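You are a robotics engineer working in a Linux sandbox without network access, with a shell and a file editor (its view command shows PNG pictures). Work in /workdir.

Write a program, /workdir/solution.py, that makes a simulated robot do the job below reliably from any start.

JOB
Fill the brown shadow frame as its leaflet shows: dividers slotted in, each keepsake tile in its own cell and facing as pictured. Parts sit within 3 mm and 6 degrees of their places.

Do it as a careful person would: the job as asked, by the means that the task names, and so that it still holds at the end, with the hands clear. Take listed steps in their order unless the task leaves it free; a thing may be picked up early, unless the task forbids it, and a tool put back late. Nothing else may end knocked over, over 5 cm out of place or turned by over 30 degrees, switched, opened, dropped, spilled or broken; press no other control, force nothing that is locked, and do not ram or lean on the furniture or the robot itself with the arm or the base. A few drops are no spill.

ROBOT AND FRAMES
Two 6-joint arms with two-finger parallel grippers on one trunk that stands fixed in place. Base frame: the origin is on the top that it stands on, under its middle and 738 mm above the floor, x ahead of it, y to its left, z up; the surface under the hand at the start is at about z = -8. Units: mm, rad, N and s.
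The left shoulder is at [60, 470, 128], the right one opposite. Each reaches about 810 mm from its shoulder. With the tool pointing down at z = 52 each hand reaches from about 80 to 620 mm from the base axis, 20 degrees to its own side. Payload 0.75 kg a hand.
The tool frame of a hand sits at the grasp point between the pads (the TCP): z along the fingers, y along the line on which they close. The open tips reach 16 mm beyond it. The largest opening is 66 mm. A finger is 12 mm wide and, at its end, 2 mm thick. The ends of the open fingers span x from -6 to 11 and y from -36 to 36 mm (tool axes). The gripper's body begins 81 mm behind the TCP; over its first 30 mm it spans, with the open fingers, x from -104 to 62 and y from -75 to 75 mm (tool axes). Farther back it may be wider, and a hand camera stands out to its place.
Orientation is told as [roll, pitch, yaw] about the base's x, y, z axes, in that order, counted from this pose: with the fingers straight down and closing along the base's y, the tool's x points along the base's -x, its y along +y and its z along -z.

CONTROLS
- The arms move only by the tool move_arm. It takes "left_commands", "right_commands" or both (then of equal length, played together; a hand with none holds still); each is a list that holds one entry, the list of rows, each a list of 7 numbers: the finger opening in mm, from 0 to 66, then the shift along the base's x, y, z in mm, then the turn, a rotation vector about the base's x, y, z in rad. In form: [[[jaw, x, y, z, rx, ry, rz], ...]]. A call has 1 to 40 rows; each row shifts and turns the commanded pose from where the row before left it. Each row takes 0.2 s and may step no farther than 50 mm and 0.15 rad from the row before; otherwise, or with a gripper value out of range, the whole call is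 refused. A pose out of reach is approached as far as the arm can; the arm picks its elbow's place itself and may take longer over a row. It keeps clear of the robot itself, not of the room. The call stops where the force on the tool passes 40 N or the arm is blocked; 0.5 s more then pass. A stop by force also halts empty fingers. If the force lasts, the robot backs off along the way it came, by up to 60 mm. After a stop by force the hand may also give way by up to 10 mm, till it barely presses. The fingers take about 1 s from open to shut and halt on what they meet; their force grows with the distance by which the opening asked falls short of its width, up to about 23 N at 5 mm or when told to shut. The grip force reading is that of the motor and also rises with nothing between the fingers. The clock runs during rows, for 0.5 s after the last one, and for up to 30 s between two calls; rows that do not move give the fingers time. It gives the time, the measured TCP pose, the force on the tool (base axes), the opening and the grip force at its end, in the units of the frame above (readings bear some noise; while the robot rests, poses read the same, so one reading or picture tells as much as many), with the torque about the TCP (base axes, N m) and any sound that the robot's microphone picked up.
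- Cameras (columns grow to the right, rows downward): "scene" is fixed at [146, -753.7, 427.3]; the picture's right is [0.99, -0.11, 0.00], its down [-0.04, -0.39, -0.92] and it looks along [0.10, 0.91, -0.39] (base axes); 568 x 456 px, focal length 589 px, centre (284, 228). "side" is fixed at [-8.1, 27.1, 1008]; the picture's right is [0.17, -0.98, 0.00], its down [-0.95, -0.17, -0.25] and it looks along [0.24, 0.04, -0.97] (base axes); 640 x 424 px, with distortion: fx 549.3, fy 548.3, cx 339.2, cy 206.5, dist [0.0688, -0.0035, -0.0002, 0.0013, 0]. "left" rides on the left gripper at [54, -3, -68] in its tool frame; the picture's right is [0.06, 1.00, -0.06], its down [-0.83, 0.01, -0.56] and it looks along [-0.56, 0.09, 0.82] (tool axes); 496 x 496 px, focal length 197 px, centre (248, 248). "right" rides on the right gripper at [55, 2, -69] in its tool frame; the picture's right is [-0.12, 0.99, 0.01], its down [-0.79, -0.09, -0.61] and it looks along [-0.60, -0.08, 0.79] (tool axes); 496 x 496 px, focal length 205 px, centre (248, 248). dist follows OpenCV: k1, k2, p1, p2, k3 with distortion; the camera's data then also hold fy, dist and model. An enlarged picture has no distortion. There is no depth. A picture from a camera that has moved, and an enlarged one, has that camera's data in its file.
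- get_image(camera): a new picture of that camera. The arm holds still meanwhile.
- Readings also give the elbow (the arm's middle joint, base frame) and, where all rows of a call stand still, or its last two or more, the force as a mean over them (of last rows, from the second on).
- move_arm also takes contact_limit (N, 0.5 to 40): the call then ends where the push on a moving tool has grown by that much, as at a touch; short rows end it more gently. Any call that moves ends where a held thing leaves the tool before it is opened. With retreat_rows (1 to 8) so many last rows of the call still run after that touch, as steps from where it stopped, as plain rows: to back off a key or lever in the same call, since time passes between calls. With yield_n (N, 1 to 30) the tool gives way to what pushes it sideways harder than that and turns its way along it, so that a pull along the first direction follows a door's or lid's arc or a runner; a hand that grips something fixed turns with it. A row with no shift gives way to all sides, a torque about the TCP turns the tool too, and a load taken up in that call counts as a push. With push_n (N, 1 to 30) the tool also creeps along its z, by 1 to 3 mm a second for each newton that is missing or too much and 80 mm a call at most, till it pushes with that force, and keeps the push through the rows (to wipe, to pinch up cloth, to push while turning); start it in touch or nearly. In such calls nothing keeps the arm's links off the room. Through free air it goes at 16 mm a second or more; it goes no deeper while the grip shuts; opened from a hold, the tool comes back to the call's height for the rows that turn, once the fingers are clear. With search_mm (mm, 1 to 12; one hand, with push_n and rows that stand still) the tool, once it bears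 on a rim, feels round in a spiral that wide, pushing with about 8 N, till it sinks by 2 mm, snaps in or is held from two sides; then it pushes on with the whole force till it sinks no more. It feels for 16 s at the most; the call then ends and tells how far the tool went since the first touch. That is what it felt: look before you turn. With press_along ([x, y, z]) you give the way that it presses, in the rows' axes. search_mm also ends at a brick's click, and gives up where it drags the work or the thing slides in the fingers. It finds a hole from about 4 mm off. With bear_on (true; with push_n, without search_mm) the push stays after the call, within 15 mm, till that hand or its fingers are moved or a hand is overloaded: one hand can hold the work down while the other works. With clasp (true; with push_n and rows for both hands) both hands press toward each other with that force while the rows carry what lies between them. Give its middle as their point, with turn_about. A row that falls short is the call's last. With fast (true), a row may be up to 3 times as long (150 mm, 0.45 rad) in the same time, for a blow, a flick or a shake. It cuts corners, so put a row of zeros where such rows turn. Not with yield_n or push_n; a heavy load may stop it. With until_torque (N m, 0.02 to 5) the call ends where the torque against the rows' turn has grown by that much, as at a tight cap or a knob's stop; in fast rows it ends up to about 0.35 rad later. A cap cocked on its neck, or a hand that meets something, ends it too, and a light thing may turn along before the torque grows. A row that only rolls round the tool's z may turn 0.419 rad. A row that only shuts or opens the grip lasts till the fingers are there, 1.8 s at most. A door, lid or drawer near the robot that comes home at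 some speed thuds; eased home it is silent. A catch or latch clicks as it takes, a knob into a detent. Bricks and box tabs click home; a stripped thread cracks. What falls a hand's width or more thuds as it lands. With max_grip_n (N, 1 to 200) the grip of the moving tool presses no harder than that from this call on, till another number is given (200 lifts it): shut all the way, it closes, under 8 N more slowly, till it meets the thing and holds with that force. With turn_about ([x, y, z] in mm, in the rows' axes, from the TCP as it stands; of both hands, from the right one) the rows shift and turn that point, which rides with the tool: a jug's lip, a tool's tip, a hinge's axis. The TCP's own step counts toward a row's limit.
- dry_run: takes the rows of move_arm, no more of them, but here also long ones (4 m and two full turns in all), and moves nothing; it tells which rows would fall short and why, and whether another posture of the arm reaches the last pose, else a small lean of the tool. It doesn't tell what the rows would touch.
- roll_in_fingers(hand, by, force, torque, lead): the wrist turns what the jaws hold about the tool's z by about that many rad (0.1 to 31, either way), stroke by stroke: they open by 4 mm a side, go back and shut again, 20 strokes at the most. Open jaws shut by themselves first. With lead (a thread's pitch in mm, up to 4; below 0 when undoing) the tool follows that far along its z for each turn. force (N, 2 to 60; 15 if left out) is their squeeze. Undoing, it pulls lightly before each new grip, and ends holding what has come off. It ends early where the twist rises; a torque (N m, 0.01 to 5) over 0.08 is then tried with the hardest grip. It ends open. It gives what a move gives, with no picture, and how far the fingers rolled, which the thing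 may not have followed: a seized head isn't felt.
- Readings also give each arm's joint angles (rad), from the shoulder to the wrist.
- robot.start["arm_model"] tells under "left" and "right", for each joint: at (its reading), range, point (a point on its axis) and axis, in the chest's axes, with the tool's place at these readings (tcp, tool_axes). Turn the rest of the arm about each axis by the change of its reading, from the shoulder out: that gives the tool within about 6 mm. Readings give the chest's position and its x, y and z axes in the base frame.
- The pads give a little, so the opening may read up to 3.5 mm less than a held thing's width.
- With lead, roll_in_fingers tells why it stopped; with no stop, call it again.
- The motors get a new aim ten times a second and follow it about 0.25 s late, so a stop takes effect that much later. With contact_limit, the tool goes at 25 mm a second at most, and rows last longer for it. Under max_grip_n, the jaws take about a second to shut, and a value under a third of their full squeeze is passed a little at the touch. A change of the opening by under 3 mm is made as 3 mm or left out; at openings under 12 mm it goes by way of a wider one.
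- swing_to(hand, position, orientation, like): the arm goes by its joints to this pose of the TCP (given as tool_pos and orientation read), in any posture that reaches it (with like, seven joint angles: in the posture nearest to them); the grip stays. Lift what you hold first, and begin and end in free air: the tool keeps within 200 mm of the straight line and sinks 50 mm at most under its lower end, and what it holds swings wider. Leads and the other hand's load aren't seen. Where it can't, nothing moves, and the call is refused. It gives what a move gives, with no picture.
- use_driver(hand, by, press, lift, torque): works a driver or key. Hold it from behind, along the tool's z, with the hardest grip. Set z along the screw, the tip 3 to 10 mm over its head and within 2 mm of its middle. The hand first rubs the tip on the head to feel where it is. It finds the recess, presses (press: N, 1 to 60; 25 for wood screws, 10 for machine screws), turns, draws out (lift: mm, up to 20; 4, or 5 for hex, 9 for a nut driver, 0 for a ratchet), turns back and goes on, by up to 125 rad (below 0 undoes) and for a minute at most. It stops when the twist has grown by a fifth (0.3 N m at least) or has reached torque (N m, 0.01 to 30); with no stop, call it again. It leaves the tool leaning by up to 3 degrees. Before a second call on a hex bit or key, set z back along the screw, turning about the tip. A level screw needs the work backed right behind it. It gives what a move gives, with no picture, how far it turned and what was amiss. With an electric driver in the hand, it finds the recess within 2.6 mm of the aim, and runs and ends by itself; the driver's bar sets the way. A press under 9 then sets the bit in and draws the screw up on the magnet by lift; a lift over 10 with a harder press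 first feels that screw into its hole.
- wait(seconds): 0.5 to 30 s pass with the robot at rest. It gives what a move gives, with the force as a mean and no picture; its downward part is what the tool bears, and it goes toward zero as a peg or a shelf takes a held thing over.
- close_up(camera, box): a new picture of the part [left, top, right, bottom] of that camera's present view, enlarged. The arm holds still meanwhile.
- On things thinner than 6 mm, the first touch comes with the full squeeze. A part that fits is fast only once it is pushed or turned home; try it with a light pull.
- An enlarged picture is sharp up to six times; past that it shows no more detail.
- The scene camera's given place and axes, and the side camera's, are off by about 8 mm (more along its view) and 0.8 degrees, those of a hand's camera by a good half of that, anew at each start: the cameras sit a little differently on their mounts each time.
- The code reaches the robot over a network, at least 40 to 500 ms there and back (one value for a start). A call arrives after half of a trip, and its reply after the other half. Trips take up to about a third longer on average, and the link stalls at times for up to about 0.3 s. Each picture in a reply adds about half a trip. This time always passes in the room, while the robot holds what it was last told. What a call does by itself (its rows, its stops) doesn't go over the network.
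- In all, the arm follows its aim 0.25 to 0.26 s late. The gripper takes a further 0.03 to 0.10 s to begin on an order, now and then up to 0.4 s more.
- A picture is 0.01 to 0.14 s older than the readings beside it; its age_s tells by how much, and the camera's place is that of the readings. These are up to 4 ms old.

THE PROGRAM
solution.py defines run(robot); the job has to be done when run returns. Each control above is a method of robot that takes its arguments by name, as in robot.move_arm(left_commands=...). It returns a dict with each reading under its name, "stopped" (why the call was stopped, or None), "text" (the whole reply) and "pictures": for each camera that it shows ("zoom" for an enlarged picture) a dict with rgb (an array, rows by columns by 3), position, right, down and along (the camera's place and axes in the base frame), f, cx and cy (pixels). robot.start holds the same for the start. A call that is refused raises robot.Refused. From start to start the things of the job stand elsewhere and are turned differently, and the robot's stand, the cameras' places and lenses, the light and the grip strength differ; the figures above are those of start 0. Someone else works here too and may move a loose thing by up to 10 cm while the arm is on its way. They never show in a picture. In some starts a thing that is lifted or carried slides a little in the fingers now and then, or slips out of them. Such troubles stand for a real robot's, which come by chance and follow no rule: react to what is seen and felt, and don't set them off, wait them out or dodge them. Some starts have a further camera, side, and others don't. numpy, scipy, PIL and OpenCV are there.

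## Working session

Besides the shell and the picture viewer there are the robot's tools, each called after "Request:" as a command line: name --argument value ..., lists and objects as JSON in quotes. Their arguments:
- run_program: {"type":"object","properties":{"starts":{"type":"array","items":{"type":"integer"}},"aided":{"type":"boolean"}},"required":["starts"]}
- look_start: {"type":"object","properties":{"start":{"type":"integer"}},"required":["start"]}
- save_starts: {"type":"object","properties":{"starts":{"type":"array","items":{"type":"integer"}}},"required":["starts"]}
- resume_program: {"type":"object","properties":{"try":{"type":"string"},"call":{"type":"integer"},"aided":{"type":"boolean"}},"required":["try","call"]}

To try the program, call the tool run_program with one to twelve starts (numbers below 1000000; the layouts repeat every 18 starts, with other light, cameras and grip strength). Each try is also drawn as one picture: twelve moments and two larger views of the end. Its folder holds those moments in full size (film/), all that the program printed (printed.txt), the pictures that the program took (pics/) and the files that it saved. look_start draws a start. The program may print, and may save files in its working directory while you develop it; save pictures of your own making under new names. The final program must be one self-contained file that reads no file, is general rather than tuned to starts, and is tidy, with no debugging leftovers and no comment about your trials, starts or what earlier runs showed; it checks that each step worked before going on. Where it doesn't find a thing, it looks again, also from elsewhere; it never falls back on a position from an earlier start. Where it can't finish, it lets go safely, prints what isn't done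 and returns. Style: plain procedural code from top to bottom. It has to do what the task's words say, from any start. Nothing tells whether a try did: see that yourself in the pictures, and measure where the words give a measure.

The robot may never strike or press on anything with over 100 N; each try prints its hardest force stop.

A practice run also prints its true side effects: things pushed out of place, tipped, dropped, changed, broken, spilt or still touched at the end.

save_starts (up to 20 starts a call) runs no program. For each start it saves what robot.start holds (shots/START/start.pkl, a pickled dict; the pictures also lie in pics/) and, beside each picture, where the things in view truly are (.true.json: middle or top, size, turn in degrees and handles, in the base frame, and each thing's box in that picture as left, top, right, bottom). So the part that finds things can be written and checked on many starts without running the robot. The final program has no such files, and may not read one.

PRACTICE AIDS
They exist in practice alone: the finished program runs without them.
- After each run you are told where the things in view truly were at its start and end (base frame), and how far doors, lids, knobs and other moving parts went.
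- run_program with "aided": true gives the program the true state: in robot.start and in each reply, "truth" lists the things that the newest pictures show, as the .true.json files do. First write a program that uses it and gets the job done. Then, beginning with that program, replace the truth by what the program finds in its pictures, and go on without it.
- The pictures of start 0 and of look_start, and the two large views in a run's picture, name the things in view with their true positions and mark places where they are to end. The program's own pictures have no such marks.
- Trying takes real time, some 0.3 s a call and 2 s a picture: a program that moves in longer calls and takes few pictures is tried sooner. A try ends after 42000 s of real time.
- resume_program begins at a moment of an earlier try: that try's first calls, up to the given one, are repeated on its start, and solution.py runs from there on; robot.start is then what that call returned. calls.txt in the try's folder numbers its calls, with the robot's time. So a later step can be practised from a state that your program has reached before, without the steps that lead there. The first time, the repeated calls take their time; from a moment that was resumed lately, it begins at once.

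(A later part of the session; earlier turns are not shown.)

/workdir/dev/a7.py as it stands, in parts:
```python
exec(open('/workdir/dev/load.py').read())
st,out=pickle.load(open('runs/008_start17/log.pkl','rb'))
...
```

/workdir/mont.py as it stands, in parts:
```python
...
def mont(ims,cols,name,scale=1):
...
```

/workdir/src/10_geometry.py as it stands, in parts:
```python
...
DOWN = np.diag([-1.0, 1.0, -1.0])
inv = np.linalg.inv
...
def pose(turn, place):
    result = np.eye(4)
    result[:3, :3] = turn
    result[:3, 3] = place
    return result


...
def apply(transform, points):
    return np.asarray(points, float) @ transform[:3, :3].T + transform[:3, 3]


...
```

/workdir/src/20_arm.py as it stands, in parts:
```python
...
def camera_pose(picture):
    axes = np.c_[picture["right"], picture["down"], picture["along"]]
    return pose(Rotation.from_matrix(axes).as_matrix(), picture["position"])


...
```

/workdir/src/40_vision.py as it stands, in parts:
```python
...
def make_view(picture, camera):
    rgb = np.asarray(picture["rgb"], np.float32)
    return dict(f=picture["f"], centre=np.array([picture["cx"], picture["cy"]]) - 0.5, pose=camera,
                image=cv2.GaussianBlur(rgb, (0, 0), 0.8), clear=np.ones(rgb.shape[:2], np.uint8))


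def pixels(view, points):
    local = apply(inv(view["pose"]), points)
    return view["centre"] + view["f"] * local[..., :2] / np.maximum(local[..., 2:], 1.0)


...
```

```bash
cd /workdir && cat src/50_calib.py build.py dev/head.py dev/load.py dev/t_survey.py mont.py m.py tr.py; ls dev runs
```

```text
# ---------------------------------------------------------------- calibration


def solve_calibration(arms, sightings, fingers, frame):
    """Joint offsets, camera mounts, and the frame's pose and scale that explain the sightings. Gives their misses too."""
    def unpack(x):
        mounts = [pose(rot(x[k + 9:k + 12]), x[k + 6:k + 9]) for k in (0, 12)]
        return ({name: (x[12 * k:12 * k + 6], arms[name]["told_mount"] @ mounts[k]) for k, name in enumerate(arms)},
                pose(rot((0, 0, x[27])), x[24:27]), x[28])

    def misses(x):
        guess, where, scale = unpack(x)
        rows = []
        for name, q, seen in sightings:
            camera = forward(arms[name], q + guess[name][0])[0] @ guess[name][1]
            rows.append(difference(camera @ pose(seen[:3, :3], seen[:3, 3] * scale), where) / np.repeat((0.6, 0.003), 3))
        for name, seen in fingers.items():
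            rows.append(difference(guess[name][1] @ seen, shift(0, 0, TIP_Z)) / (0.15, 0.1, 0.15, 0.01, 0.03, 0.01))
        return np.r_[np.ravel(rows), (x - usual) / doubt]

    doubt = np.r_[np.tile(np.r_[0.025, 0.015, 0.015, 0.06, 0.04, 0.02, 6, 6, 6, 0.01, 0.01, 0.01], 2), 99, 99, 8, 1, 0.07]
    usual = np.r_[np.zeros(24), frame["pose"][:2, 3], -5, yaw_of(frame["pose"]), 1]
    x = least_squares(misses, usual, x_scale=doubt, max_nfev=6).x
    result = least_squares(misses, x, x_scale=doubt, loss="soft_l1", f_scale=2.5, max_nfev=12)
    guess, where, scale = unpack(result.x)
    for name, arm in arms.items():
        arm["offset"], arm["mount"] = guess[name]
    return make_thing("frame", where, scale), norm(result.fun[:6 * len(sightings)].reshape(-1, 6), axis=1)


def sight_fingers(arm):
    """Where the middle of the fingertips lies in the camera's frame, or None."""
    tool = tool_pose(arm)
    view = look(arm, apply(tool, [finger_points(arm["opening"], side, 0)[0] for side in (-1, 1)]), 35)
    view = dict(view, pose=arm["mount"], clear=np.ones_like(view["clear"]))
    model = dict(shape=fingers_shape(arm["opening"]), pose=np.eye(4), scale=1.0)
    motions = np.array([shift(*step) for step in grid(*[np.arange(-8.0, 9.0)] * 3)])
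    model["pose"] = motions[match([view], model, [], motions, 0.9).argmax()]
    model = fit([view], model, [], (3, 3, 3, 0.01, 0.003, 0.01), 5)
    log("fingers", view["n"], model["score"], model["pose"][:3, 3], rotvec(model["pose"][:3, :3]) * 57)  # DEV
    return inv(arm["mount"]) @ model["pose"] @ shift(0, 0, TIP_Z) if model["score"] > 0.45 else None


def park(arm):
    return glide(arm, pointing_down(240, 370 * arm["side"], 280, 0))


CALIBRATION_EYES = [(200, 150, 380, -0.3), (170, 40, 330, 0.6), (180, 270, 290, 0.5), (270, 250, 250, -0.8),
                    (190, 230, 340, -2.0), (250, 80, 300, -2.1), (220, 60, 220, -1.2), (150, 130, 230, -0.3)]


def calibrate(arms, frame):
    """Look at the frame from several places with each hand. Gives the frame as measured, or None if that failed."""
    sightings, fingers = [], {}
    for name, arm in arms.items():
        for x, y, z, yaw in CALIBRATION_EYES:
            eye = np.array([min(x, frame["pose"][0, 3] + 30), y * arm["side"], z])
            if not glide(arm, facing(arm, eye, frame["pose"][:3, 3], yaw * arm["side"])):
                continue
            known = sum(seen[0] == name for seen in sightings) >= 3
            view = look(arm, corners(frame), 12 if known else 40)
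            found = locate([view], frame, [], np.repeat((20, 0.08), 3), *((10, 0.03) if known else (45, 0.15)))
            log("cal", name, view["n"], round(found["score"], 2), found["count"], difference(found["pose"], frame["pose"]))  # DEV
            if found["score"] > 0.8:
                seen = inv(view["pose"]) @ found["pose"]
                sightings.append((name, view["q"], pose(seen[:3, :3], seen[:3, 3] / frame["scale"])))
                frame = solve_calibration(arms, sightings, fingers, frame)[0]
        glide(arm, pointing_down(150, 200 * arm["side"], 170, 0))
        seen = sight_fingers(arm)
        if seen is not None:
            fingers[name] = seen
        park(arm)
    frame, misses = solve_calibration(arms, sightings, fingers, frame)
    log("calibrated", misses, frame["pose"][:3, 3], np.degrees(yaw_of(frame["pose"])), frame["scale"] * 184, [np.degrees(a["offset"]) for a in arms.values()])  # DEV
    good = [seen[0] for seen, miss in zip(sightings, misses) if miss < 6]
    return frame if all(good.count(name) >= 5 for name in arms) else None
import glob,sys,re
mode=sys.argv[1];out=[]
for f in sorted(glob.glob('/workdir/src/*.py')):
    s=open(f).read()
    if mode=='final': s=''.join(l for l in s.splitlines(True) if not l.rstrip().endswith('# DEV'))
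    out.append(s.strip('\n')+'\n')
    if '10_' in f and mode!='final': out.append(open('/workdir/dev/head.py').read())
if mode not in('final','dev'): out.append(open(mode).read())
s='\n\n'.join(out);compile(s,'solution.py','exec');open('/workdir/solution.py','w').write(s)
import pickle, time
STAT=[]
np.set_printoptions(suppress=True,linewidth=200,precision=2)
def log(*a): print(*a,file=open('log.txt','a'))
def draw(v,things,k=1.5,text=None):
    im=np.clip(v['image'],0,255).astype(np.uint8);im[v['clear']==0,0]+=25
    im=cv2.resize(im,None,fx=k,fy=k,interpolation=cv2.INTER_CUBIC)
    for i,th in enumerate(things):
        P,n,d=visible_edges(v,th,[o for o in things if o is not th])
        for u in (pixels(v,P)+.5)*k-.5: cv2.circle(im,(int(u[0]*16),int(u[1]*16)),16,[(0,255,0),(255,0,255),(0,255,255)][min(i,2)],-1,cv2.LINE_AA,4)
    if text: cv2.putText(im,text,(4,im.shape[0]-8),0,.6,(255,255,0),2)
    return im
NV=[0]
def keep_view(view,picture):
    import os
    os.makedirs('views',exist_ok=True);NV[0]+=1;view['n']=NV[0]
    pickle.dump(dict(view,image=cv2.imencode('.jpg',picture['rgb'],[cv2.IMWRITE_JPEG_QUALITY,97,cv2.IMWRITE_JPEG_SAMPLING_FACTOR,cv2.IMWRITE_JPEG_SAMPLING_FACTOR_444])[1],clear=cv2.imencode('.png',view['clear'])[1]),open(f'views/{NV[0]:03d}.pkl','wb'))
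def load_view(run,n):
    v=pickle.load(open(f'{run}/views/{n:03d}.pkl','rb'))
    v['image']=cv2.GaussianBlur(cv2.imdecode(v['image'],1).astype(np.float32),(0,0),.8);v['clear']=cv2.imdecode(v['clear'],0);return v
STEPS=[]
import glob,sys
sys.path[:0]=['/workdir','/workdir/dev']
from mont import mont
for f in sorted(glob.glob('/workdir/src/*.py')):
    exec(compile(open(f).read(),f,'exec'))
    if '10_' in f: exec(open('/workdir/dev/head.py').read())
def log(*a): print(*a)
def shapefit(groups,maker,par,sps=(8,5,3,2,1.2,.8),doubt=(5,5,5,.1,.1,.1)):
    names=list(par)
    E=lambda sh:np.vstack([p['edges'] for p in sh])[:,:3]
    for sp in sps:
        H=np.eye(len(names))*sp*sp*2;b=np.zeros(len(names));rs=[]
        sh=maker(**par);P0=E(sh);dP=[(E(maker(**{**par,k:par[k]+1e-6}))-P0)/1e-6 for k in names]
        for vs,th,others in groups:
            th['shape']=sh;th.update(fit(vs,th,others,doubt,sp));A=[];B=[];Y=[]
            for v in vs:
                t=edge_terms(v,th,others,sp)
                if not t: continue
                P,g,off,q=t;idx=v['kept']
                w=q*np.exp(-.5*(off/sp)**2);ws=w.sum(1);y=(w*off).sum(1)/(ws+1e-9);wt=np.sqrt(ws/(ws+.15));R=th['pose'][:3,:3]
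                A.append(np.c_[g@R,np.cross(P-th['pose'][:3,3],g)@R]*wt[:,None]);Y.append(y*wt)
                B.append(np.stack([((x[idx]@R.T*th['scale'])*g).sum(1) for x in dP],1)*wt[:,None])
            if not A: continue
            A=np.vstack(A+[np.diag(1/np.array(doubt))]);B=np.vstack(B+[np.zeros((6,len(names)))]);Y=np.concatenate(Y+[np.zeros(6)])
            B-=A@np.linalg.lstsq(A,B,rcond=None)[0]
            H+=B.T@B;b+=B.T@Y;rs.append(th['score'])
        x=np.linalg.solve(H,b)
        for k,d in zip(names,x): par[k]+=d
    print(np.round(rs,2),{k:round(float(v),2) for k,v in par.items()})
    return par
def run(robot):
    arms={n:make_arm(robot,n) for n in('left','right')}
    F=[t for t in robot.start['truth'] if t['name']=='shadow frame'][0];V=[]
    for a in arms.values(): park(a)
    for a in arms.values():
        for ex,tx in((200,240),(130,50),(270,430)):
            print(glide(a,facing(a,np.array([ex,190.*a['side'],385]),(tx,200*a['side'],0),0)),end=' ')
            for y in(-1,1): V.append(look(a,apply(tool_pose(a)@a['mount'],[(0,-130,100),(y*130,-10,100)]),10)['n'])
            if tx>400: V.append(look(a)['n'])
        park(a)
    fr=calibrate(arms,make_thing('frame',pose(rot((0,0,np.radians(F['yaw']))),F['centre'][:2]+[-5]),1.))
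    a=arms['right'];glide(a,facing(a,np.array([190,-20,360.]),(480,90,100),.2));V.append(look(a)['n'])
    Lf=[t for t in robot.start['truth'] if t['name']=='frame leaflet'][0];k=Lf['size'][0]/403
    T=pose(rot((0,0,np.radians(Lf['yaw']))),Lf['centre']);c=apply(T,np.array([143,-47,-62])*k)
    glide(a,facing(a,np.array([min(c[0]-210,250),c[1]-30,300.]),c,.2));V.append(look(a,c+grid((-40,40),(-50,50),(-30,30)))['n'])
    print('\n',open('log.txt').read().split('calibrated')[-1],F['size'],F['foot_top_z'])
    pickle.dump(({n:{k:v for k,v in a.items() if k!='robot'} for n,a in arms.items()},fr,V,robot.start['truth']),open('log.pkl','wb'))
import pickle,numpy as np,cv2,sys
def mont(ims,cols,name,scale=1):
    h=max(i.shape[0] for i in ims);w=max(i.shape[1] for i in ims)
    rows=(len(ims)+cols-1)//cols
    M=np.zeros((rows*h,cols*w,3),np.uint8)
    for k,i in enumerate(ims):
        if i.ndim==2: i=np.dstack([i]*3)
        M[k//cols*h:k//cols*h+i.shape[0],k%cols*w:k%cols*w+i.shape[1]]=i
    if scale!=1: M=cv2.resize(M,None,fx=scale,fy=scale,interpolation=cv2.INTER_AREA if scale<1 else cv2.INTER_CUBIC)
    cv2.imwrite(name,M[:,:,::-1])
if __name__=='__main__':
  for cam in ['side','scene']:
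    ims=[]
    for s in range(18):
        d=pickle.load(open(f'shots/{s}/start.pkl','rb'))
        if cam in d['pictures']:
            p=d['pictures'][cam]
            im=p['rgb'].copy(); cv2.putText(im,str(s),(5,25),0,1,(255,255,0),2); ims.append(im)
            print(s,cam,im.shape,p['position'],p['along'],p['f'],p.get('dist'))
    mont(ims[:9],3,f'v/{cam}A.png');mont(ims[9:],3,f'v/{cam}B.png')
import sys,cv2,glob
from mont import mont
a=sys.argv[1:]
cols=int(a[0]); sc=float(a[1])
ims=[]
for f in a[2:]:
    im=cv2.imread(f)[:,:,::-1].copy()
    cv2.putText(im,f.split('/')[-1][:-4],(3,14),0,0.5,(255,255,0),1)
    ims.append(im)
mont(ims,cols,'v/m.png',sc)
import json,glob,pickle
def truth(s):
    T={}
    for f in glob.glob(f'shots/{s}/pics/*.true.json'):
        for t in json.load(open(f))['things']:
            T[(t['name'],tuple(t['centre']))]=t
    return sorted(T.values(),key=lambda t:t['name'])
if __name__=='__main__':
  for s in range(18):
    d=pickle.load(open(f'shots/{s}/start.pkl','rb'))
    print('==',s,d['left_tool_pos'],d['right_tool_pos'])
    print('; '.join(f"{t['name'].replace(' tile','').replace(' divider','')} {[int(x) for x in t['centre']]} {int(t['yaw'])}"+(f" sz{[int(x) for x in t['size']]}" if t['name'] in('shadow frame','star tile','frame leaflet') else '')+(f" tilt{t['tilt']}" if t['tilt'] else '') for t in truth(s)))
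dev:
__pycache__
a1.py
a2.py
a3.py
a4.py
a5.py
a6.py
a7.py
a8.py
head.py
k0.py
load.py
p1.py
shapefit.py
t_survey.py
v0.py

runs:
003_start0
004_start0
005_start1
005_start17
006_start17
007_start17
008_start17
009_start36
009_start37
009_start38
```

```bash
cd /workdir && cat runs/009_start38/log.txt | cut -c1-300; ls runs/009_start38; python3 tr.py | cut -c1-600
```

```text
cal left 15 0.93 1031 [-1.57  0.81 10.06 -0.01 -0.01 -0.  ]
cal left 16 0.96 986 [-8.35 -1.09 -2.54  0.01  0.01 -0.  ]
time: 49.7
left_tool_pos: [248.7, 249.6, 222.2]
left_orientation: [-0.745, 0.063, 0.409]
left_force: [-0.8, 1.0, -1.4]
left_torque: [-0.07, -0.02, -0.02]
left_opening: 65.9
left_gripper_force: 0.0
left_joint angles: [0.572, -0.623, 0.0, 2.32, 0.562, 0.897, 0.771]
left_elbow: [-47.1, 539.2, 405.7]
right_tool_pos: [235.0, -371.7, 282.2]
right_orientation: [0.012, 0.0, -0.005]
right_force: [-0.7, -0.
cal left 17 0.91 982 [-0.44  1.21 -0.26 -0.   -0.01  0.  ]
cal left 18 1.0 1019 [ 1.35 -0.09 -0.04 -0.    0.   -0.  ]
cal left 19 0.95 892 [ 0.22 -0.21  0.06 -0.01  0.   -0.  ]
cal left 20 0.98 856 [ 0.35  0.05  0.27 -0.    0.   -0.  ]
cal left 21 0.94 1015 [ 0.26 -0.27 -0.23 -0.   -0.    0.  ]
fingers 22 0.8079470198675497 [-0.06  0.35  0.17] [ 0.23 -0.04  0.25]
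cal right 23 0.98 1030 [-14.37  -5.19   3.46   0.01   0.04  -0.04]
cal right 24 0.98 1017 [ 0.71  9.82  3.59  0.01 -0.01  0.  ]
cal right 25 0.99 1001 [-0.51 -1.75 -3.03 -0.    0.01 -0.  ]
cal right 26 1.0 922 [-0.31  0.18  0.38  0.    0.    0.  ]
cal right 27 0.97 1019 [-0.82  0.55  0.44  0.    0.    0.  ]
cal right 28 0.98 951 [-0.09 -0.43 -0.16  0.    0.    0.  ]
cal right 29 0.95 964 [-0.29 -0.04  0.08  0.    0.    0.  ]
cal right 30 0.99 1013 [ 0.29  1.09  0.27  0.   -0.   -0.  ]
fingers 31 0.8686131386861314 [ 0.4   0.47 -0.08] [-0.01 -0.03 -0.58]
calibrated [1.38 0.59 1.02 0.34 1.95 0.88 0.84 1.28 1.06 0.77 0.62 0.81 1.04 0.96 1.29] [329.54  19.97  -6.32] -86.44902992079784 187.08355115245553 [array([-0.12,  0.44, -0.56, -0.64,  1.41,  0.4 ]), array([ 0.53,  0.44, -0.47, -1.11, -0.23, -2.66])]
calls.txt
film
film.png
log.pkl
log.txt
pics
printed.txt
solution.py
views
== 0 [357.1, 324.9, 260.7] [285.1, -31.8, 228.4]
divider stand [295, 320, 0] -107; frame leaflet [553, 166, 120] -75 sz[403, 185, 255]; heart [429, -220, 9] -64; long [255, 340, 11] -110; long [295, 317, 11] -114; photo block [304, -237, 9] 66; shadow frame [232, -112, 6] 130 sz[184, 148, 27]; short [314, 314, 11] 73; short [353, 302, 11] 73; star [345, 40, 9] 77 sz[53, 41, 34]; thread spool [314, 130, 13] 77; toy truck [160, 180, 10] 142
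== 1 [353.9, 221.4, 211.9] [346.7, -56.0, 210.2]
divider stand [231, 278, 8] -57; frame leaflet [547, 76, 123] -77 sz[394, 181, 249]; heart [247, -330, 17] -117; long [177, 243, 19] -57; long [213, 266, 19] -57; photo block [504, -176, 17] -15; shadow frame [194, 36, 14] 14 sz[199, 160, 29]; short [250, 290, 20] 123; short [286, 313, 20] 136; star [411, -23, 17] -47 sz[57, 44, 37]; thread spool [354, -294, 21] 73; toy truck [322, -186, 18] 9
== 2 [323.9, 141.4, 281.3] [316.0, -156.2, 206.5]
divider stand [218, 281, 2] -83; frame leaflet [554, 118, 123] -76 sz[409, 187, 258]; heart [470, -302, 11] 97; long [143, 287, 13] -85; long [203, 270, 13] -89; photo block [434, -169, 11] -161; pink album page [287, -511, 14] -104; shadow frame [329, 18, 7] -87 sz[187, 150, 27]; short [238, 283, 13] 115; short [278, 288, 13] 97; star [359, -381, 11] 41 sz[53, 41, 35]; thread spool [221, -190, 15] 18; title cover [375, -534, 13] -104; toy truck [160, 17, 12] -121
== 3 [312.3, 278.8, 289.4] [346.9, -50.3, 201.0]
divider stand [298, 355, -1] -75; frame leaflet [580, 140, 120] -86 sz[408, 187, 258]; heart [333, -279, 8] 106; long [244, 339, 10] -57; long [290, 372, 10] -76; photo block [398, -198, 8] -162; shadow frame [309, 76, 4] -54 sz[176, 141, 26]; short [316, 360, 10] 105; short [353, 370, 10] 105; star [297, -147, 8] 3 sz[50, 39, 33]; thread spool [361, -100, 11] -84; title cover [339, -432, 10] -91; toy truck [216, -164, 9] 166; yellow album page [425, -433, 11] -91
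== 4 [419.8, 293.3, 213.2] [344.1, -67.4, 211.7]
divider stand [213, 278, 8] -118; frame leaflet [534, 16, 123] -78 sz[391, 179, 247]; heart [211, -207, 18] 151; long [121, 327, 1] -116 tilt90; long [173, 304, 20] -114; photo block [351, -367, 18] 76; shadow frame [246, 50, 14] 10 sz[196, 158, 29]; short [232, 268, 20] 62; short [269, 248, 20] 62; star [313, -71, 18] -83 sz[56, 43, 36]; thread spool [226, -309, 22] 119; toy truck [323, -209, 19] 23
== 5 [343.2, 297.4, 267.4] [343.8, -68.5, 207.4]
divider stand [332, 328, 5] -92; frame leaflet [494, 29, 122] -94 sz[397, 182, 251]; heart [412, -250, 14] -101; long [267, 342, 16] -86; long [313, 328, 16] -92; photo block [36, -180, 14] -141; shadow frame [170, 111, 10] -105 sz[180, 145, 26]; short [352, 327, 16] 88; short [391, 325, 16] 88; star [257, -138, 14] -178 sz[51, 40, 33]; thread spool [336, -352, 17] -114; toy truck [163, -121, 15] -90
== 6 [302.5, 289.7, 318.4] [346.1, -55.2, 201.5]
divider stand [95, 279, -1] -73; frame leaflet [461, 68, 119] -66 sz[406, 186, 256]; heart [116, -88, 7] 169; long [6, 254, -7] -66 tilt90; long [59, 286, 9] -70; photo block [257, -220, 7] -180; shadow frame [188, 58, 4] 124 sz[171, 138, 25]; short [113, 284, 9] 93; short [149, 295, 9] 107; star [58, -337, 7] -91 sz[49, 38, 32]; thread spool [227, -89, 10] -53; toy truck [258, -308, 8] -27
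== 7 [279.3, 218.2, 326.5] [280.3, -60.8, 251.1]
divider stand [48, 248, 3] -95; frame leaflet [459, 221, 126] -68 sz[415, 190, 262]; heart [311, -111, 13] 39; long [2, 263, 15] -95; long [28, 250, 15] -95; photo block [122, 6, 13] 39; pink album page [281, -427, 13] -72; shadow frame [245, 93, 9] -65 sz[190, 153, 28]; short [69, 246, 15] 85; short [110, 243, 15] 85; star [225, -152, 13] -140 sz[54, 42, 35]; thread spool [252, -227, 16] 179; title cover [362, -401, 12] -72; toy truck [505, -214, 14] 122; yellow album page [443, -375, 13] -72
== 8 [337.0, 105.5, 236.4] [310.4, -166.7, 236.1]
divider stand [338, 226, 2] -73; frame leaflet [570, 74, 116] -82 sz[388, 178, 245]; heart [57, -152, 11] 45; long [274, 214, 13] -79; long [314, 220, 13] -79; photo block [304, -255, 11] 109; pink album page [316, -533, 14] -124; shadow frame [191, -27, 8] 173 sz[184, 148, 27]; short [334, 229, 13] 109; short [396, 243, 13] 107; star [174, -291, 11] -94 sz[52, 40, 34]; thread spool [384, -390, 15] -48; toy truck [350, -161, 12] 120
== 9 [311.3, 281.1, 339.8] [285.6, -20.1, 229.3]
divider stand [226, 274, 6] -76; frame leaflet [520, 153, 124] -90 sz[396, 182, 250]; heart [388, -245, 14] -5; long [172, 261, 16] -76; long [192, 265, 16] -77; photo block [318, -397, 14] 6; shadow frame [217, 81, 11] -86 sz[171, 138, 25]; short [244, 279, 16] 104; short [280, 288, 16] 104; star [256, -189, 14] 161 sz[49, 38, 32]; thread spool [100, -49, 18] 0; toy truck [369, -119, 15] 70
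== 10 [289.7, 204.7, 301.3] [349.7, -37.5, 204.2]
divider stand [73, 267, 2] -67; frame leaflet [468, 1, 121] -75 sz[400, 183, 253]; heart [306, -373, 10] -101; long [8, 243, 12] -66; long [30, 266, 12] -70; photo block [72, -167, 10] -136; shadow frame [174, 26, 7] -85 sz[173, 139, 25]; short [91, 274, 12] 113; short [125, 289, 12] 113; star [290, -179, 10] -50 sz[49, 38, 32]; thread spool [37, -251, 14] 124; toy truck [214, -189, 11] 4
== 11 [329.6, 125.3, 203.3] [330.9, -118.7, 203.5]
divider stand [311, 312, 0] -117; frame leaflet [544, 112, 116] -87 sz[395, 181, 249]; heart [355, -160, 9] 152; long [239, 337, 11] -117; long [277, 318, 11] -117; photo block [83, -66, 9] 169; pink album page [237, -504, 11] -101; shadow frame [281, 55, 5] 84 sz[196, 157, 29]; short [329, 302, 11] -133; short [367, 283, 11] -131; star [293, -263, 9] 162 sz[56, 43, 36]; thread spool [335, -334, 13] -58; toy truck [212, -218, 10] -86
== 12 [375.9, 180.6, 203.8] [317.9, -151.9, 204.4]
divider stand [164, 233, 0] -80; frame leaflet [535, 55, 118] -78 sz[396, 182, 250]; heart [309, -116, 9] 53; long [111, 236, 11] -86; long [144, 237, 11] -80; photo block [107, 57, 9] -82; pink album page [352, -524, 12] -115; shadow frame [334, 45, 6] -80 sz[179, 144, 26]; short [183, 237, 11] -94; short [221, 243, 11] 100; star [317, -333, 9] 106 sz[51, 39, 33]; thread spool [171, -303, 13] 135; toy truck [408, -264, 10] 118
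== 13 [353.0, 283.5, 277.1] [345.8, -59.9, 208.9]
divider stand [220, 274, 7] -55; frame leaflet [519, 87, 128] -84 sz[408, 187, 258]; heart [486, -289, 16] 136; long [192, 247, 18] -54; long [220, 269, 18] -54; photo block [282, -379, 16] -94; shadow frame [328, 3, 13] -84 sz[184, 148, 27]; short [248, 295, 18] -58; short [269, 308, 18] 125; star [149, -55, 16] 94 sz[52, 40, 34]; thread spool [137, -175, 20] 97; toy truck [373, -226, 17] 67
== 14 [343.9, 237.8, 212.3] [393.9, -468.9, 204.7]
back cover [342, -643, 33] -93; frame leaflet [545, 116, 128] -96 sz[411, 188, 259]; heart [111, -173, 17] 166; long [109, 289, 19] -101; long [136, 262, 19] -106; page rest [436, -572, 7] -93; photo block [394, -148, 17] -80; pink album page [349, -491, 17] -93; shadow frame [173, 32, 13] -5 sz[199, 160, 29]; short [151, 244, 19] 72; short [192, 230, 19] 72; star [263, -355, 17] -13 sz[57, 44, 37]; thread spool [378, 92, 21] 80; title cover [440, -496, 16] -93; toy truck [264, -168, 18] -178; yellow album page [530, -500, 17] -93
== 15 [380.0, 434.0, 289.8] [286.3, -12.7, 202.6]
divider stand [208, 323, 0] -52; frame leaflet [498, 127, 124] -73 sz[419, 192, 265]; heart [53, -170, 9] -102; long [163, 283, 11] -52; long [195, 307, 11] -52; photo block [375, -163, 9] 0; shadow frame [214, 82, 5] -174 sz[182, 146, 27]; short [215, 324, 11] 126; short [254, 360, 11] 144; star [361, -49, 9] 144 sz[52, 40, 34]; thread spool [289, -132, 12] 3; toy truck [205, -72, 10] -20
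== 16 [345.5, 327.3, 264.1] [286.0, 3.1, 203.9]
divider stand [38, 260, 3] -107; frame leaflet [407, 196, 120] -75 sz[396, 182, 250]; heart [165, -274, 11] 147; long [-5, 265, 13] -106; long [31, 254, 13] -106; photo block [9, -90, 11] 40; shadow frame [254, 66, 8] -78 sz[172, 139, 25]; short [56, 254, 13] 73; short [92, 243, 13] 56; star [138, -39, 11] 148 sz[49, 38, 32]; thread spool [274, -138, 14] 2; toy truck [280, -265, 12] -28
== 17 [327.2, 129.9, 205.2] [265.8, -110.0, 263.6]
divider stand [234, 237, 2] -100; frame leaflet [462, 18, 122] -91 sz[403, 185, 254]; heart [91, -30, 11] 178; long [165, 269, 13] -99; long [203, 270, 13] -99; photo block [284, -106, 11] -63; shadow frame [225, 49, 8] -99 sz[174, 140, 25]; short [252, 234, 13] 80; short [289, 227, 13] 80; star [217, -279, 11] 6 sz[49, 38, 32]; thread spool [150, -199, 14] 136; toy truck [131, -320, 12] 97
```

View /workdir/start0/pics/000_side.png

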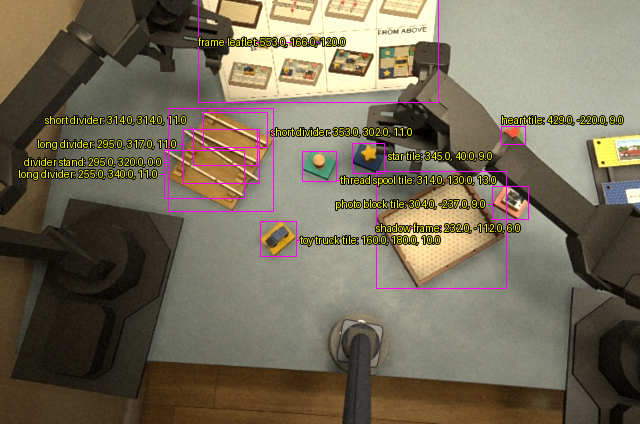

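```bash
cd /workdir && grep -n -i -B2 -A1 "block" runs/009_start38/calls.txt | cut -c1-900; cat runs/009_start38/printed.txt | cut -c1-400; python3 -c "
import pickle,numpy as np
np.set_printoptions(suppress=True,precision=2)
d=pickle.load(open('shots/0/start.pkl','rb'))
for k,v in d['arm_model']['left'].items(): print(k,np.array(v))
"
```

```text
True True True True True True The left arm stopped: stopped in row 12 (left hand): the arm was blocked; the commanded pose is now the measured one

  [1.38 0.59 1.02 0.34 1.95 0.88 0.84 1.28 1.06 0.77 0.62 0.81 1.04 0.96 1.29] [329.54  19.97  -6.32] -86.44902992079784 187.08355115245553 [array([-0.12,  0.44, -0.56, -0.64,  1.41,  0.4 ]), array([ 0.53,  0.44, -0.47, -1.11, -0.23, -2.66])]
 [187.0, 150.0, 27.0] [-6.0, 21.0]
at [ 0.45 -0.08  0.    1.55  0.    1.69  0.46]
range [[-3.05  3.05]
 [-1.82  1.22]
 [ 0.    0.  ]
 [ 0.03  3.11]
 [-3.05  3.05]
 [-1.83  2.2 ]
 [-3.05  3.05]]
point [[ 60.  470.  -48. ]
 [ 60.  470.    0. ]
 [ 60.  470.    0. ]
 [ 92.5 454.1 303.7]
 [271.4 366.7 322.8]
 [360.8 323.  332.3]
 [358.8 324.  227.6]]
axis [[ 0.    0.   -1.  ]
 [ 0.44  0.9   0.  ]
 [ 0.    0.    0.  ]
 [ 0.44  0.9   0.  ]
 [-0.89  0.44 -0.1 ]
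 [ 0.44  0.9  -0.  ]
 [ 0.02 -0.01  1.  ]]
slides [False False False False False False False]
tcp [357.  324.9 132.6]
tool_axes [[-1.   -0.    0.02]
 [-0.    1.    0.01]
 [-0.02  0.01 -1.  ]]
```

View /workdir/runs/009_start38/film.png

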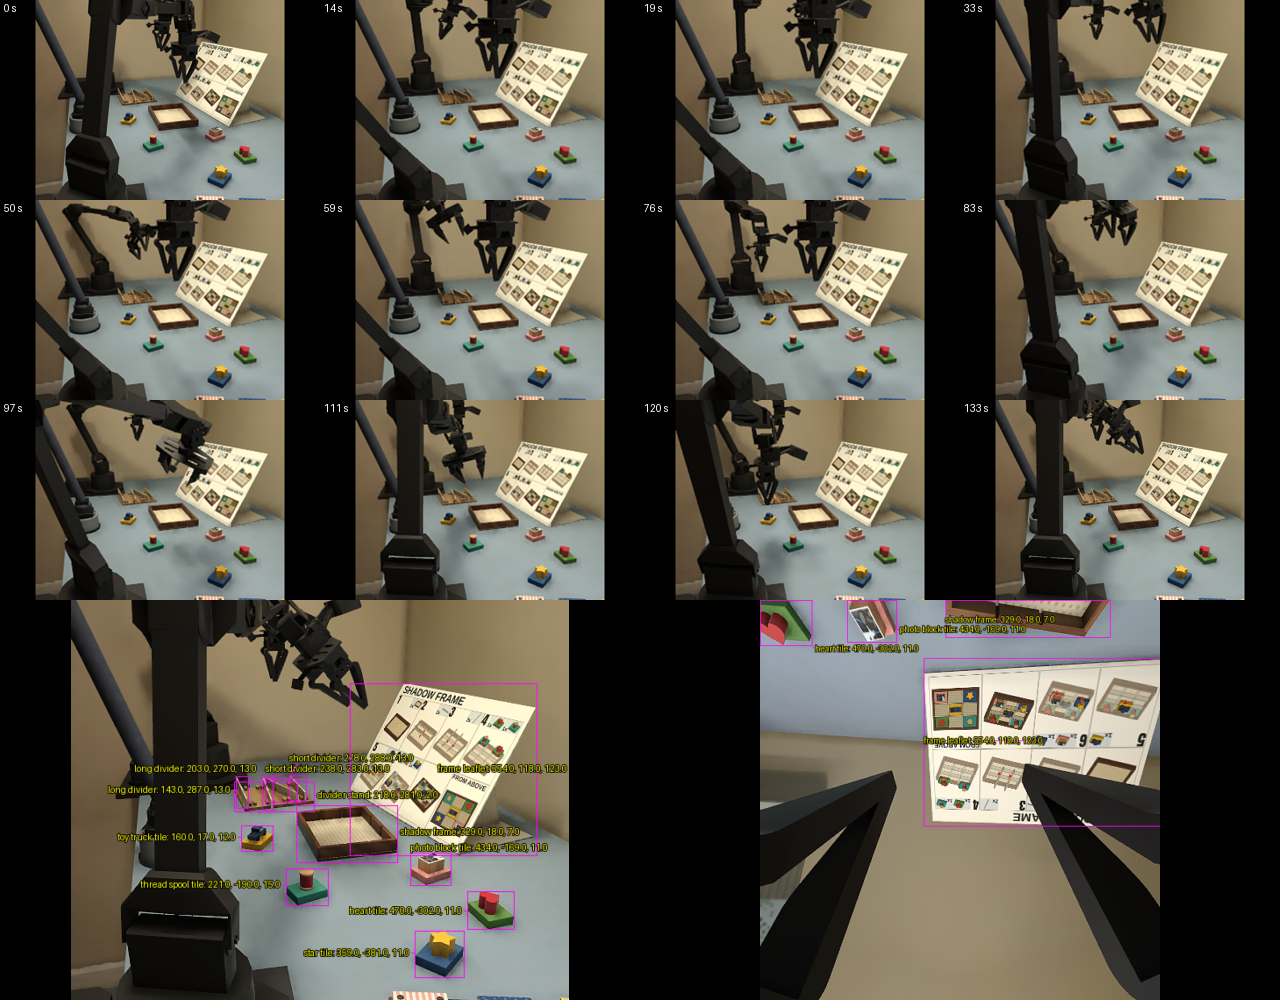

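```bash
cd /workdir && ls runs/009_start38/film; sed -n 28,36p runs/009_start38/calls.txt | cut -c1-200; python3 - <<'E'
import cv2,glob
from mont import mont
f=sorted(glob.glob('runs/009_start38/film/*'))
im=cv2.imread(f[4])[:,:,::-1]
print(im.shape)
import pickle
ims=[cv2.resize(im[:250,:300],None,fx=2,fy=2)]
for s in(2,20,38):
    try:
        d=pickle.load(open(f'shots/{s}/start.pkl','rb'))
        if 'side' in d['pictures']: ims.append(d['pictures']['side']['rgb'])
    except Exception as e: print(e)
mont(ims[:2],2,'v/m.png')
E
```

```text
00_0s.png
01_14s.png
02_19s.png
03_33s.png
04_50s.png
05_59s.png
06_76s.png
07_83s.png
08_97s.png
09_111s.png
10_120s.png
11_133s.png
28 46.1 s close_up
29 49.7 s move_arm
30 53.8 s move_arm
31 54.0 s close_up
32 59.0 s move_arm
33 59.3 s close_up
34 62.9 s move_arm
35 63.2 s close_up
36 67.2 s move_arm
(400, 640, 3)
[Errno 2] No such file or directory: 'shots/38/start.pkl'
```

View /workdir/v/m.png

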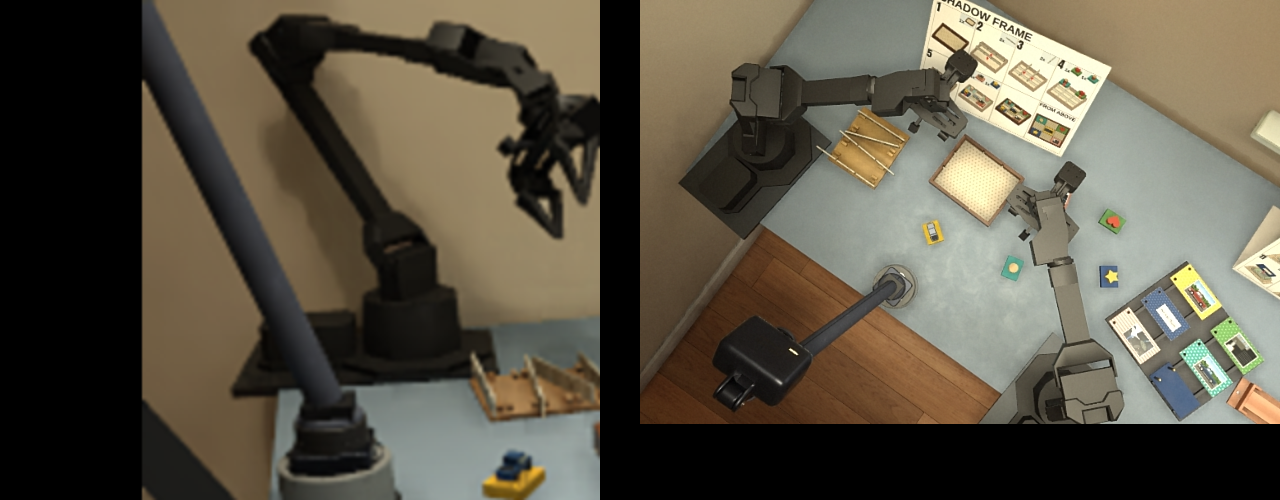

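```bash
cd /workdir && cat > dev/w1.py <<'E'
exec(open('/workdir/dev/load.py').read())
ims=[]
for L in range(18):
    best=None
    for s in (L,L+18,L+36):
        try: d=pickle.load(open(f'shots/{s}/start.pkl','rb'))
        except: continue
        if 'side' not in d['pictures']: continue
        p=d['pictures']['side'];C=camera_pose(p)
        X,Y=np.meshgrid(np.arange(750,-250,-3.),np.arange(800,200,-3.),indexing='ij')
        P=apply(inv(C),np.stack([X,Y,0*X-5],-1));u=p['cx']+p['f']*P[...,0]/P[...,2];v=p['cy']+p['f']*P[...,1]/P[...,2]
        im=cv2.remap(p['rgb'],u.astype('f'),v.astype('f'),1)
        if best is None or (im.sum(2)>0).sum()>(best.sum(2)>0).sum(): best=im
    if best is None: best=np.zeros((334,200,3),np.uint8)
    for y in(470,570,670): cv2.line(best,((800-y)//3,0),((800-y)//3,333),(255,0,0),1)
    cv2.circle(best,(110,230),3,(0,255,0));cv2.putText(best,str(L),(3,20),0,.7,(255,255,0),2);ims.append(best)
mont(ims,6,'v/m.png')
E
python3 dev/w1.py
```

```text
(no output)
```

View /workdir/v/m.png

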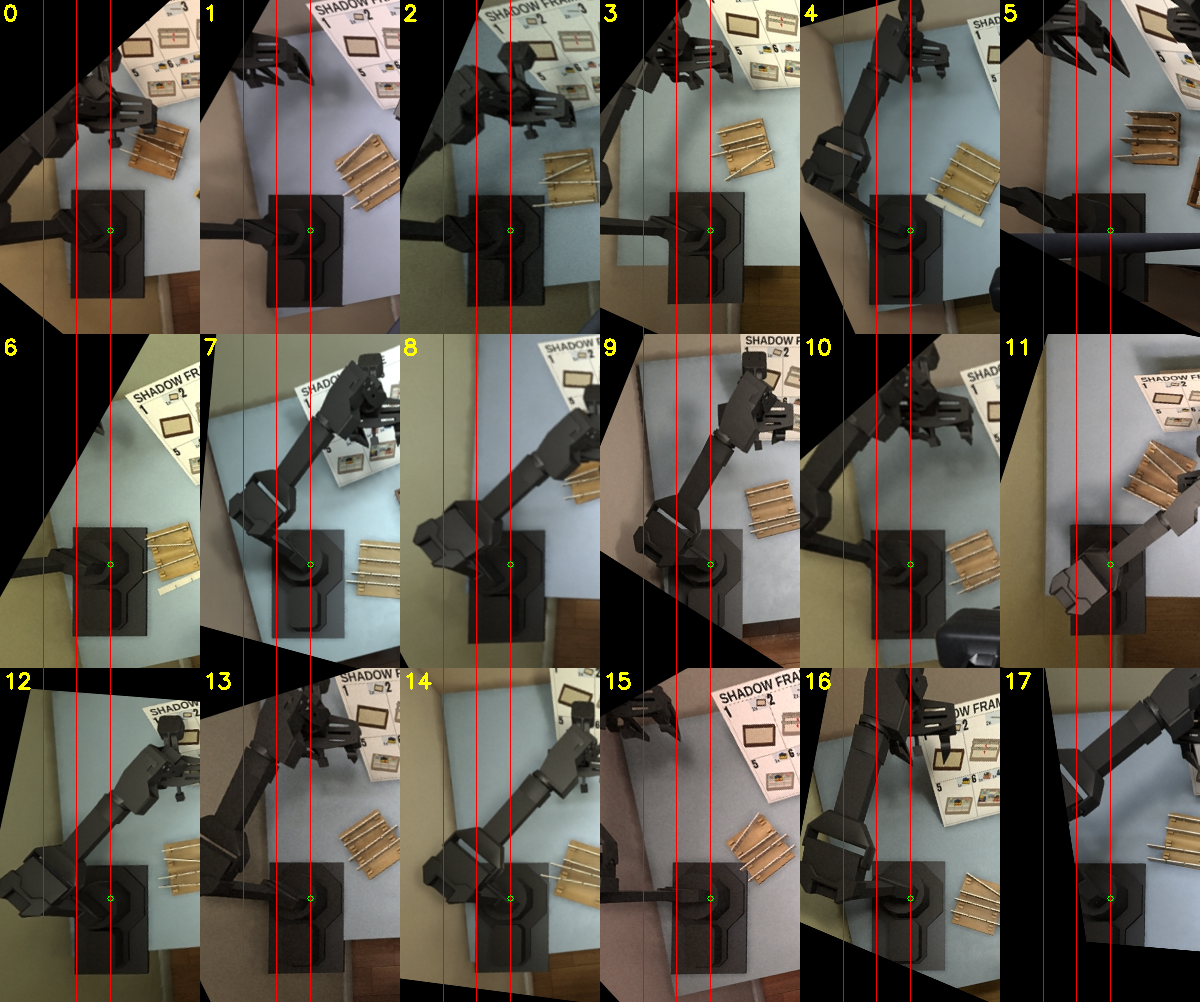

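```bash
cd /workdir && cat > dev/w2.py <<'E'
exec(open('/workdir/dev/load.py').read())
HAND=np.array([(3,0,0,12),(0,45,-45,22),(0,-45,-45,22),(0,55,-90,25),(0,-55,-90,25),(54,0,-75,18),(-75,0,-108,35),(0,0,-130,45),(0,0,-200,45)])
POLE=np.array([(0,0,10,55),(0,0,55,45)]+[(-10-.5*h,0,100+h,20) for h in range(0,300,30)]+[(60,s*470,z,r) for s in(-1,1) for z,r in((30,75),(120,55))])
ims=[]
for s in (0,3,9,14):
    d=pickle.load(open(f'shots/{s}/start.pkl','rb'));p=d['pictures']['scene'];v=make_view(p,camera_pose(p));print(p['position'])
    im=cv2.resize(((p['rgb']/255)**.6*255).astype(np.uint8),None,fx=1.2,fy=1.2)
    S=[POLE]
    for n in('left','right'):
        T=pose(Rotation.from_euler('xyz',d[n+'_orientation']).as_matrix()@DOWN,d[n+'_tool_pos']);S.append(np.c_[apply(T,HAND[:,:3]),HAND[:,3]])
    for x in np.vstack(S):
        u=pixels(v,x[:3])*1.2;z=apply(inv(v['pose']),x[:3])[2]
        if z>50: cv2.circle(im,tuple(u.astype(int).tolist()),int(1.2*x[3]*v['f']/z),(0,255,0),1)
    ims.append(im)
mont(ims,2,'v/m.png')
E
python3 dev/w2.py
```

```text
[ 146.  -753.7  427.3]
[-255.3 -561.2  409.2]
[ 596.6 -813.9  321.4]
[-257.8 -736.9  554.6]
```

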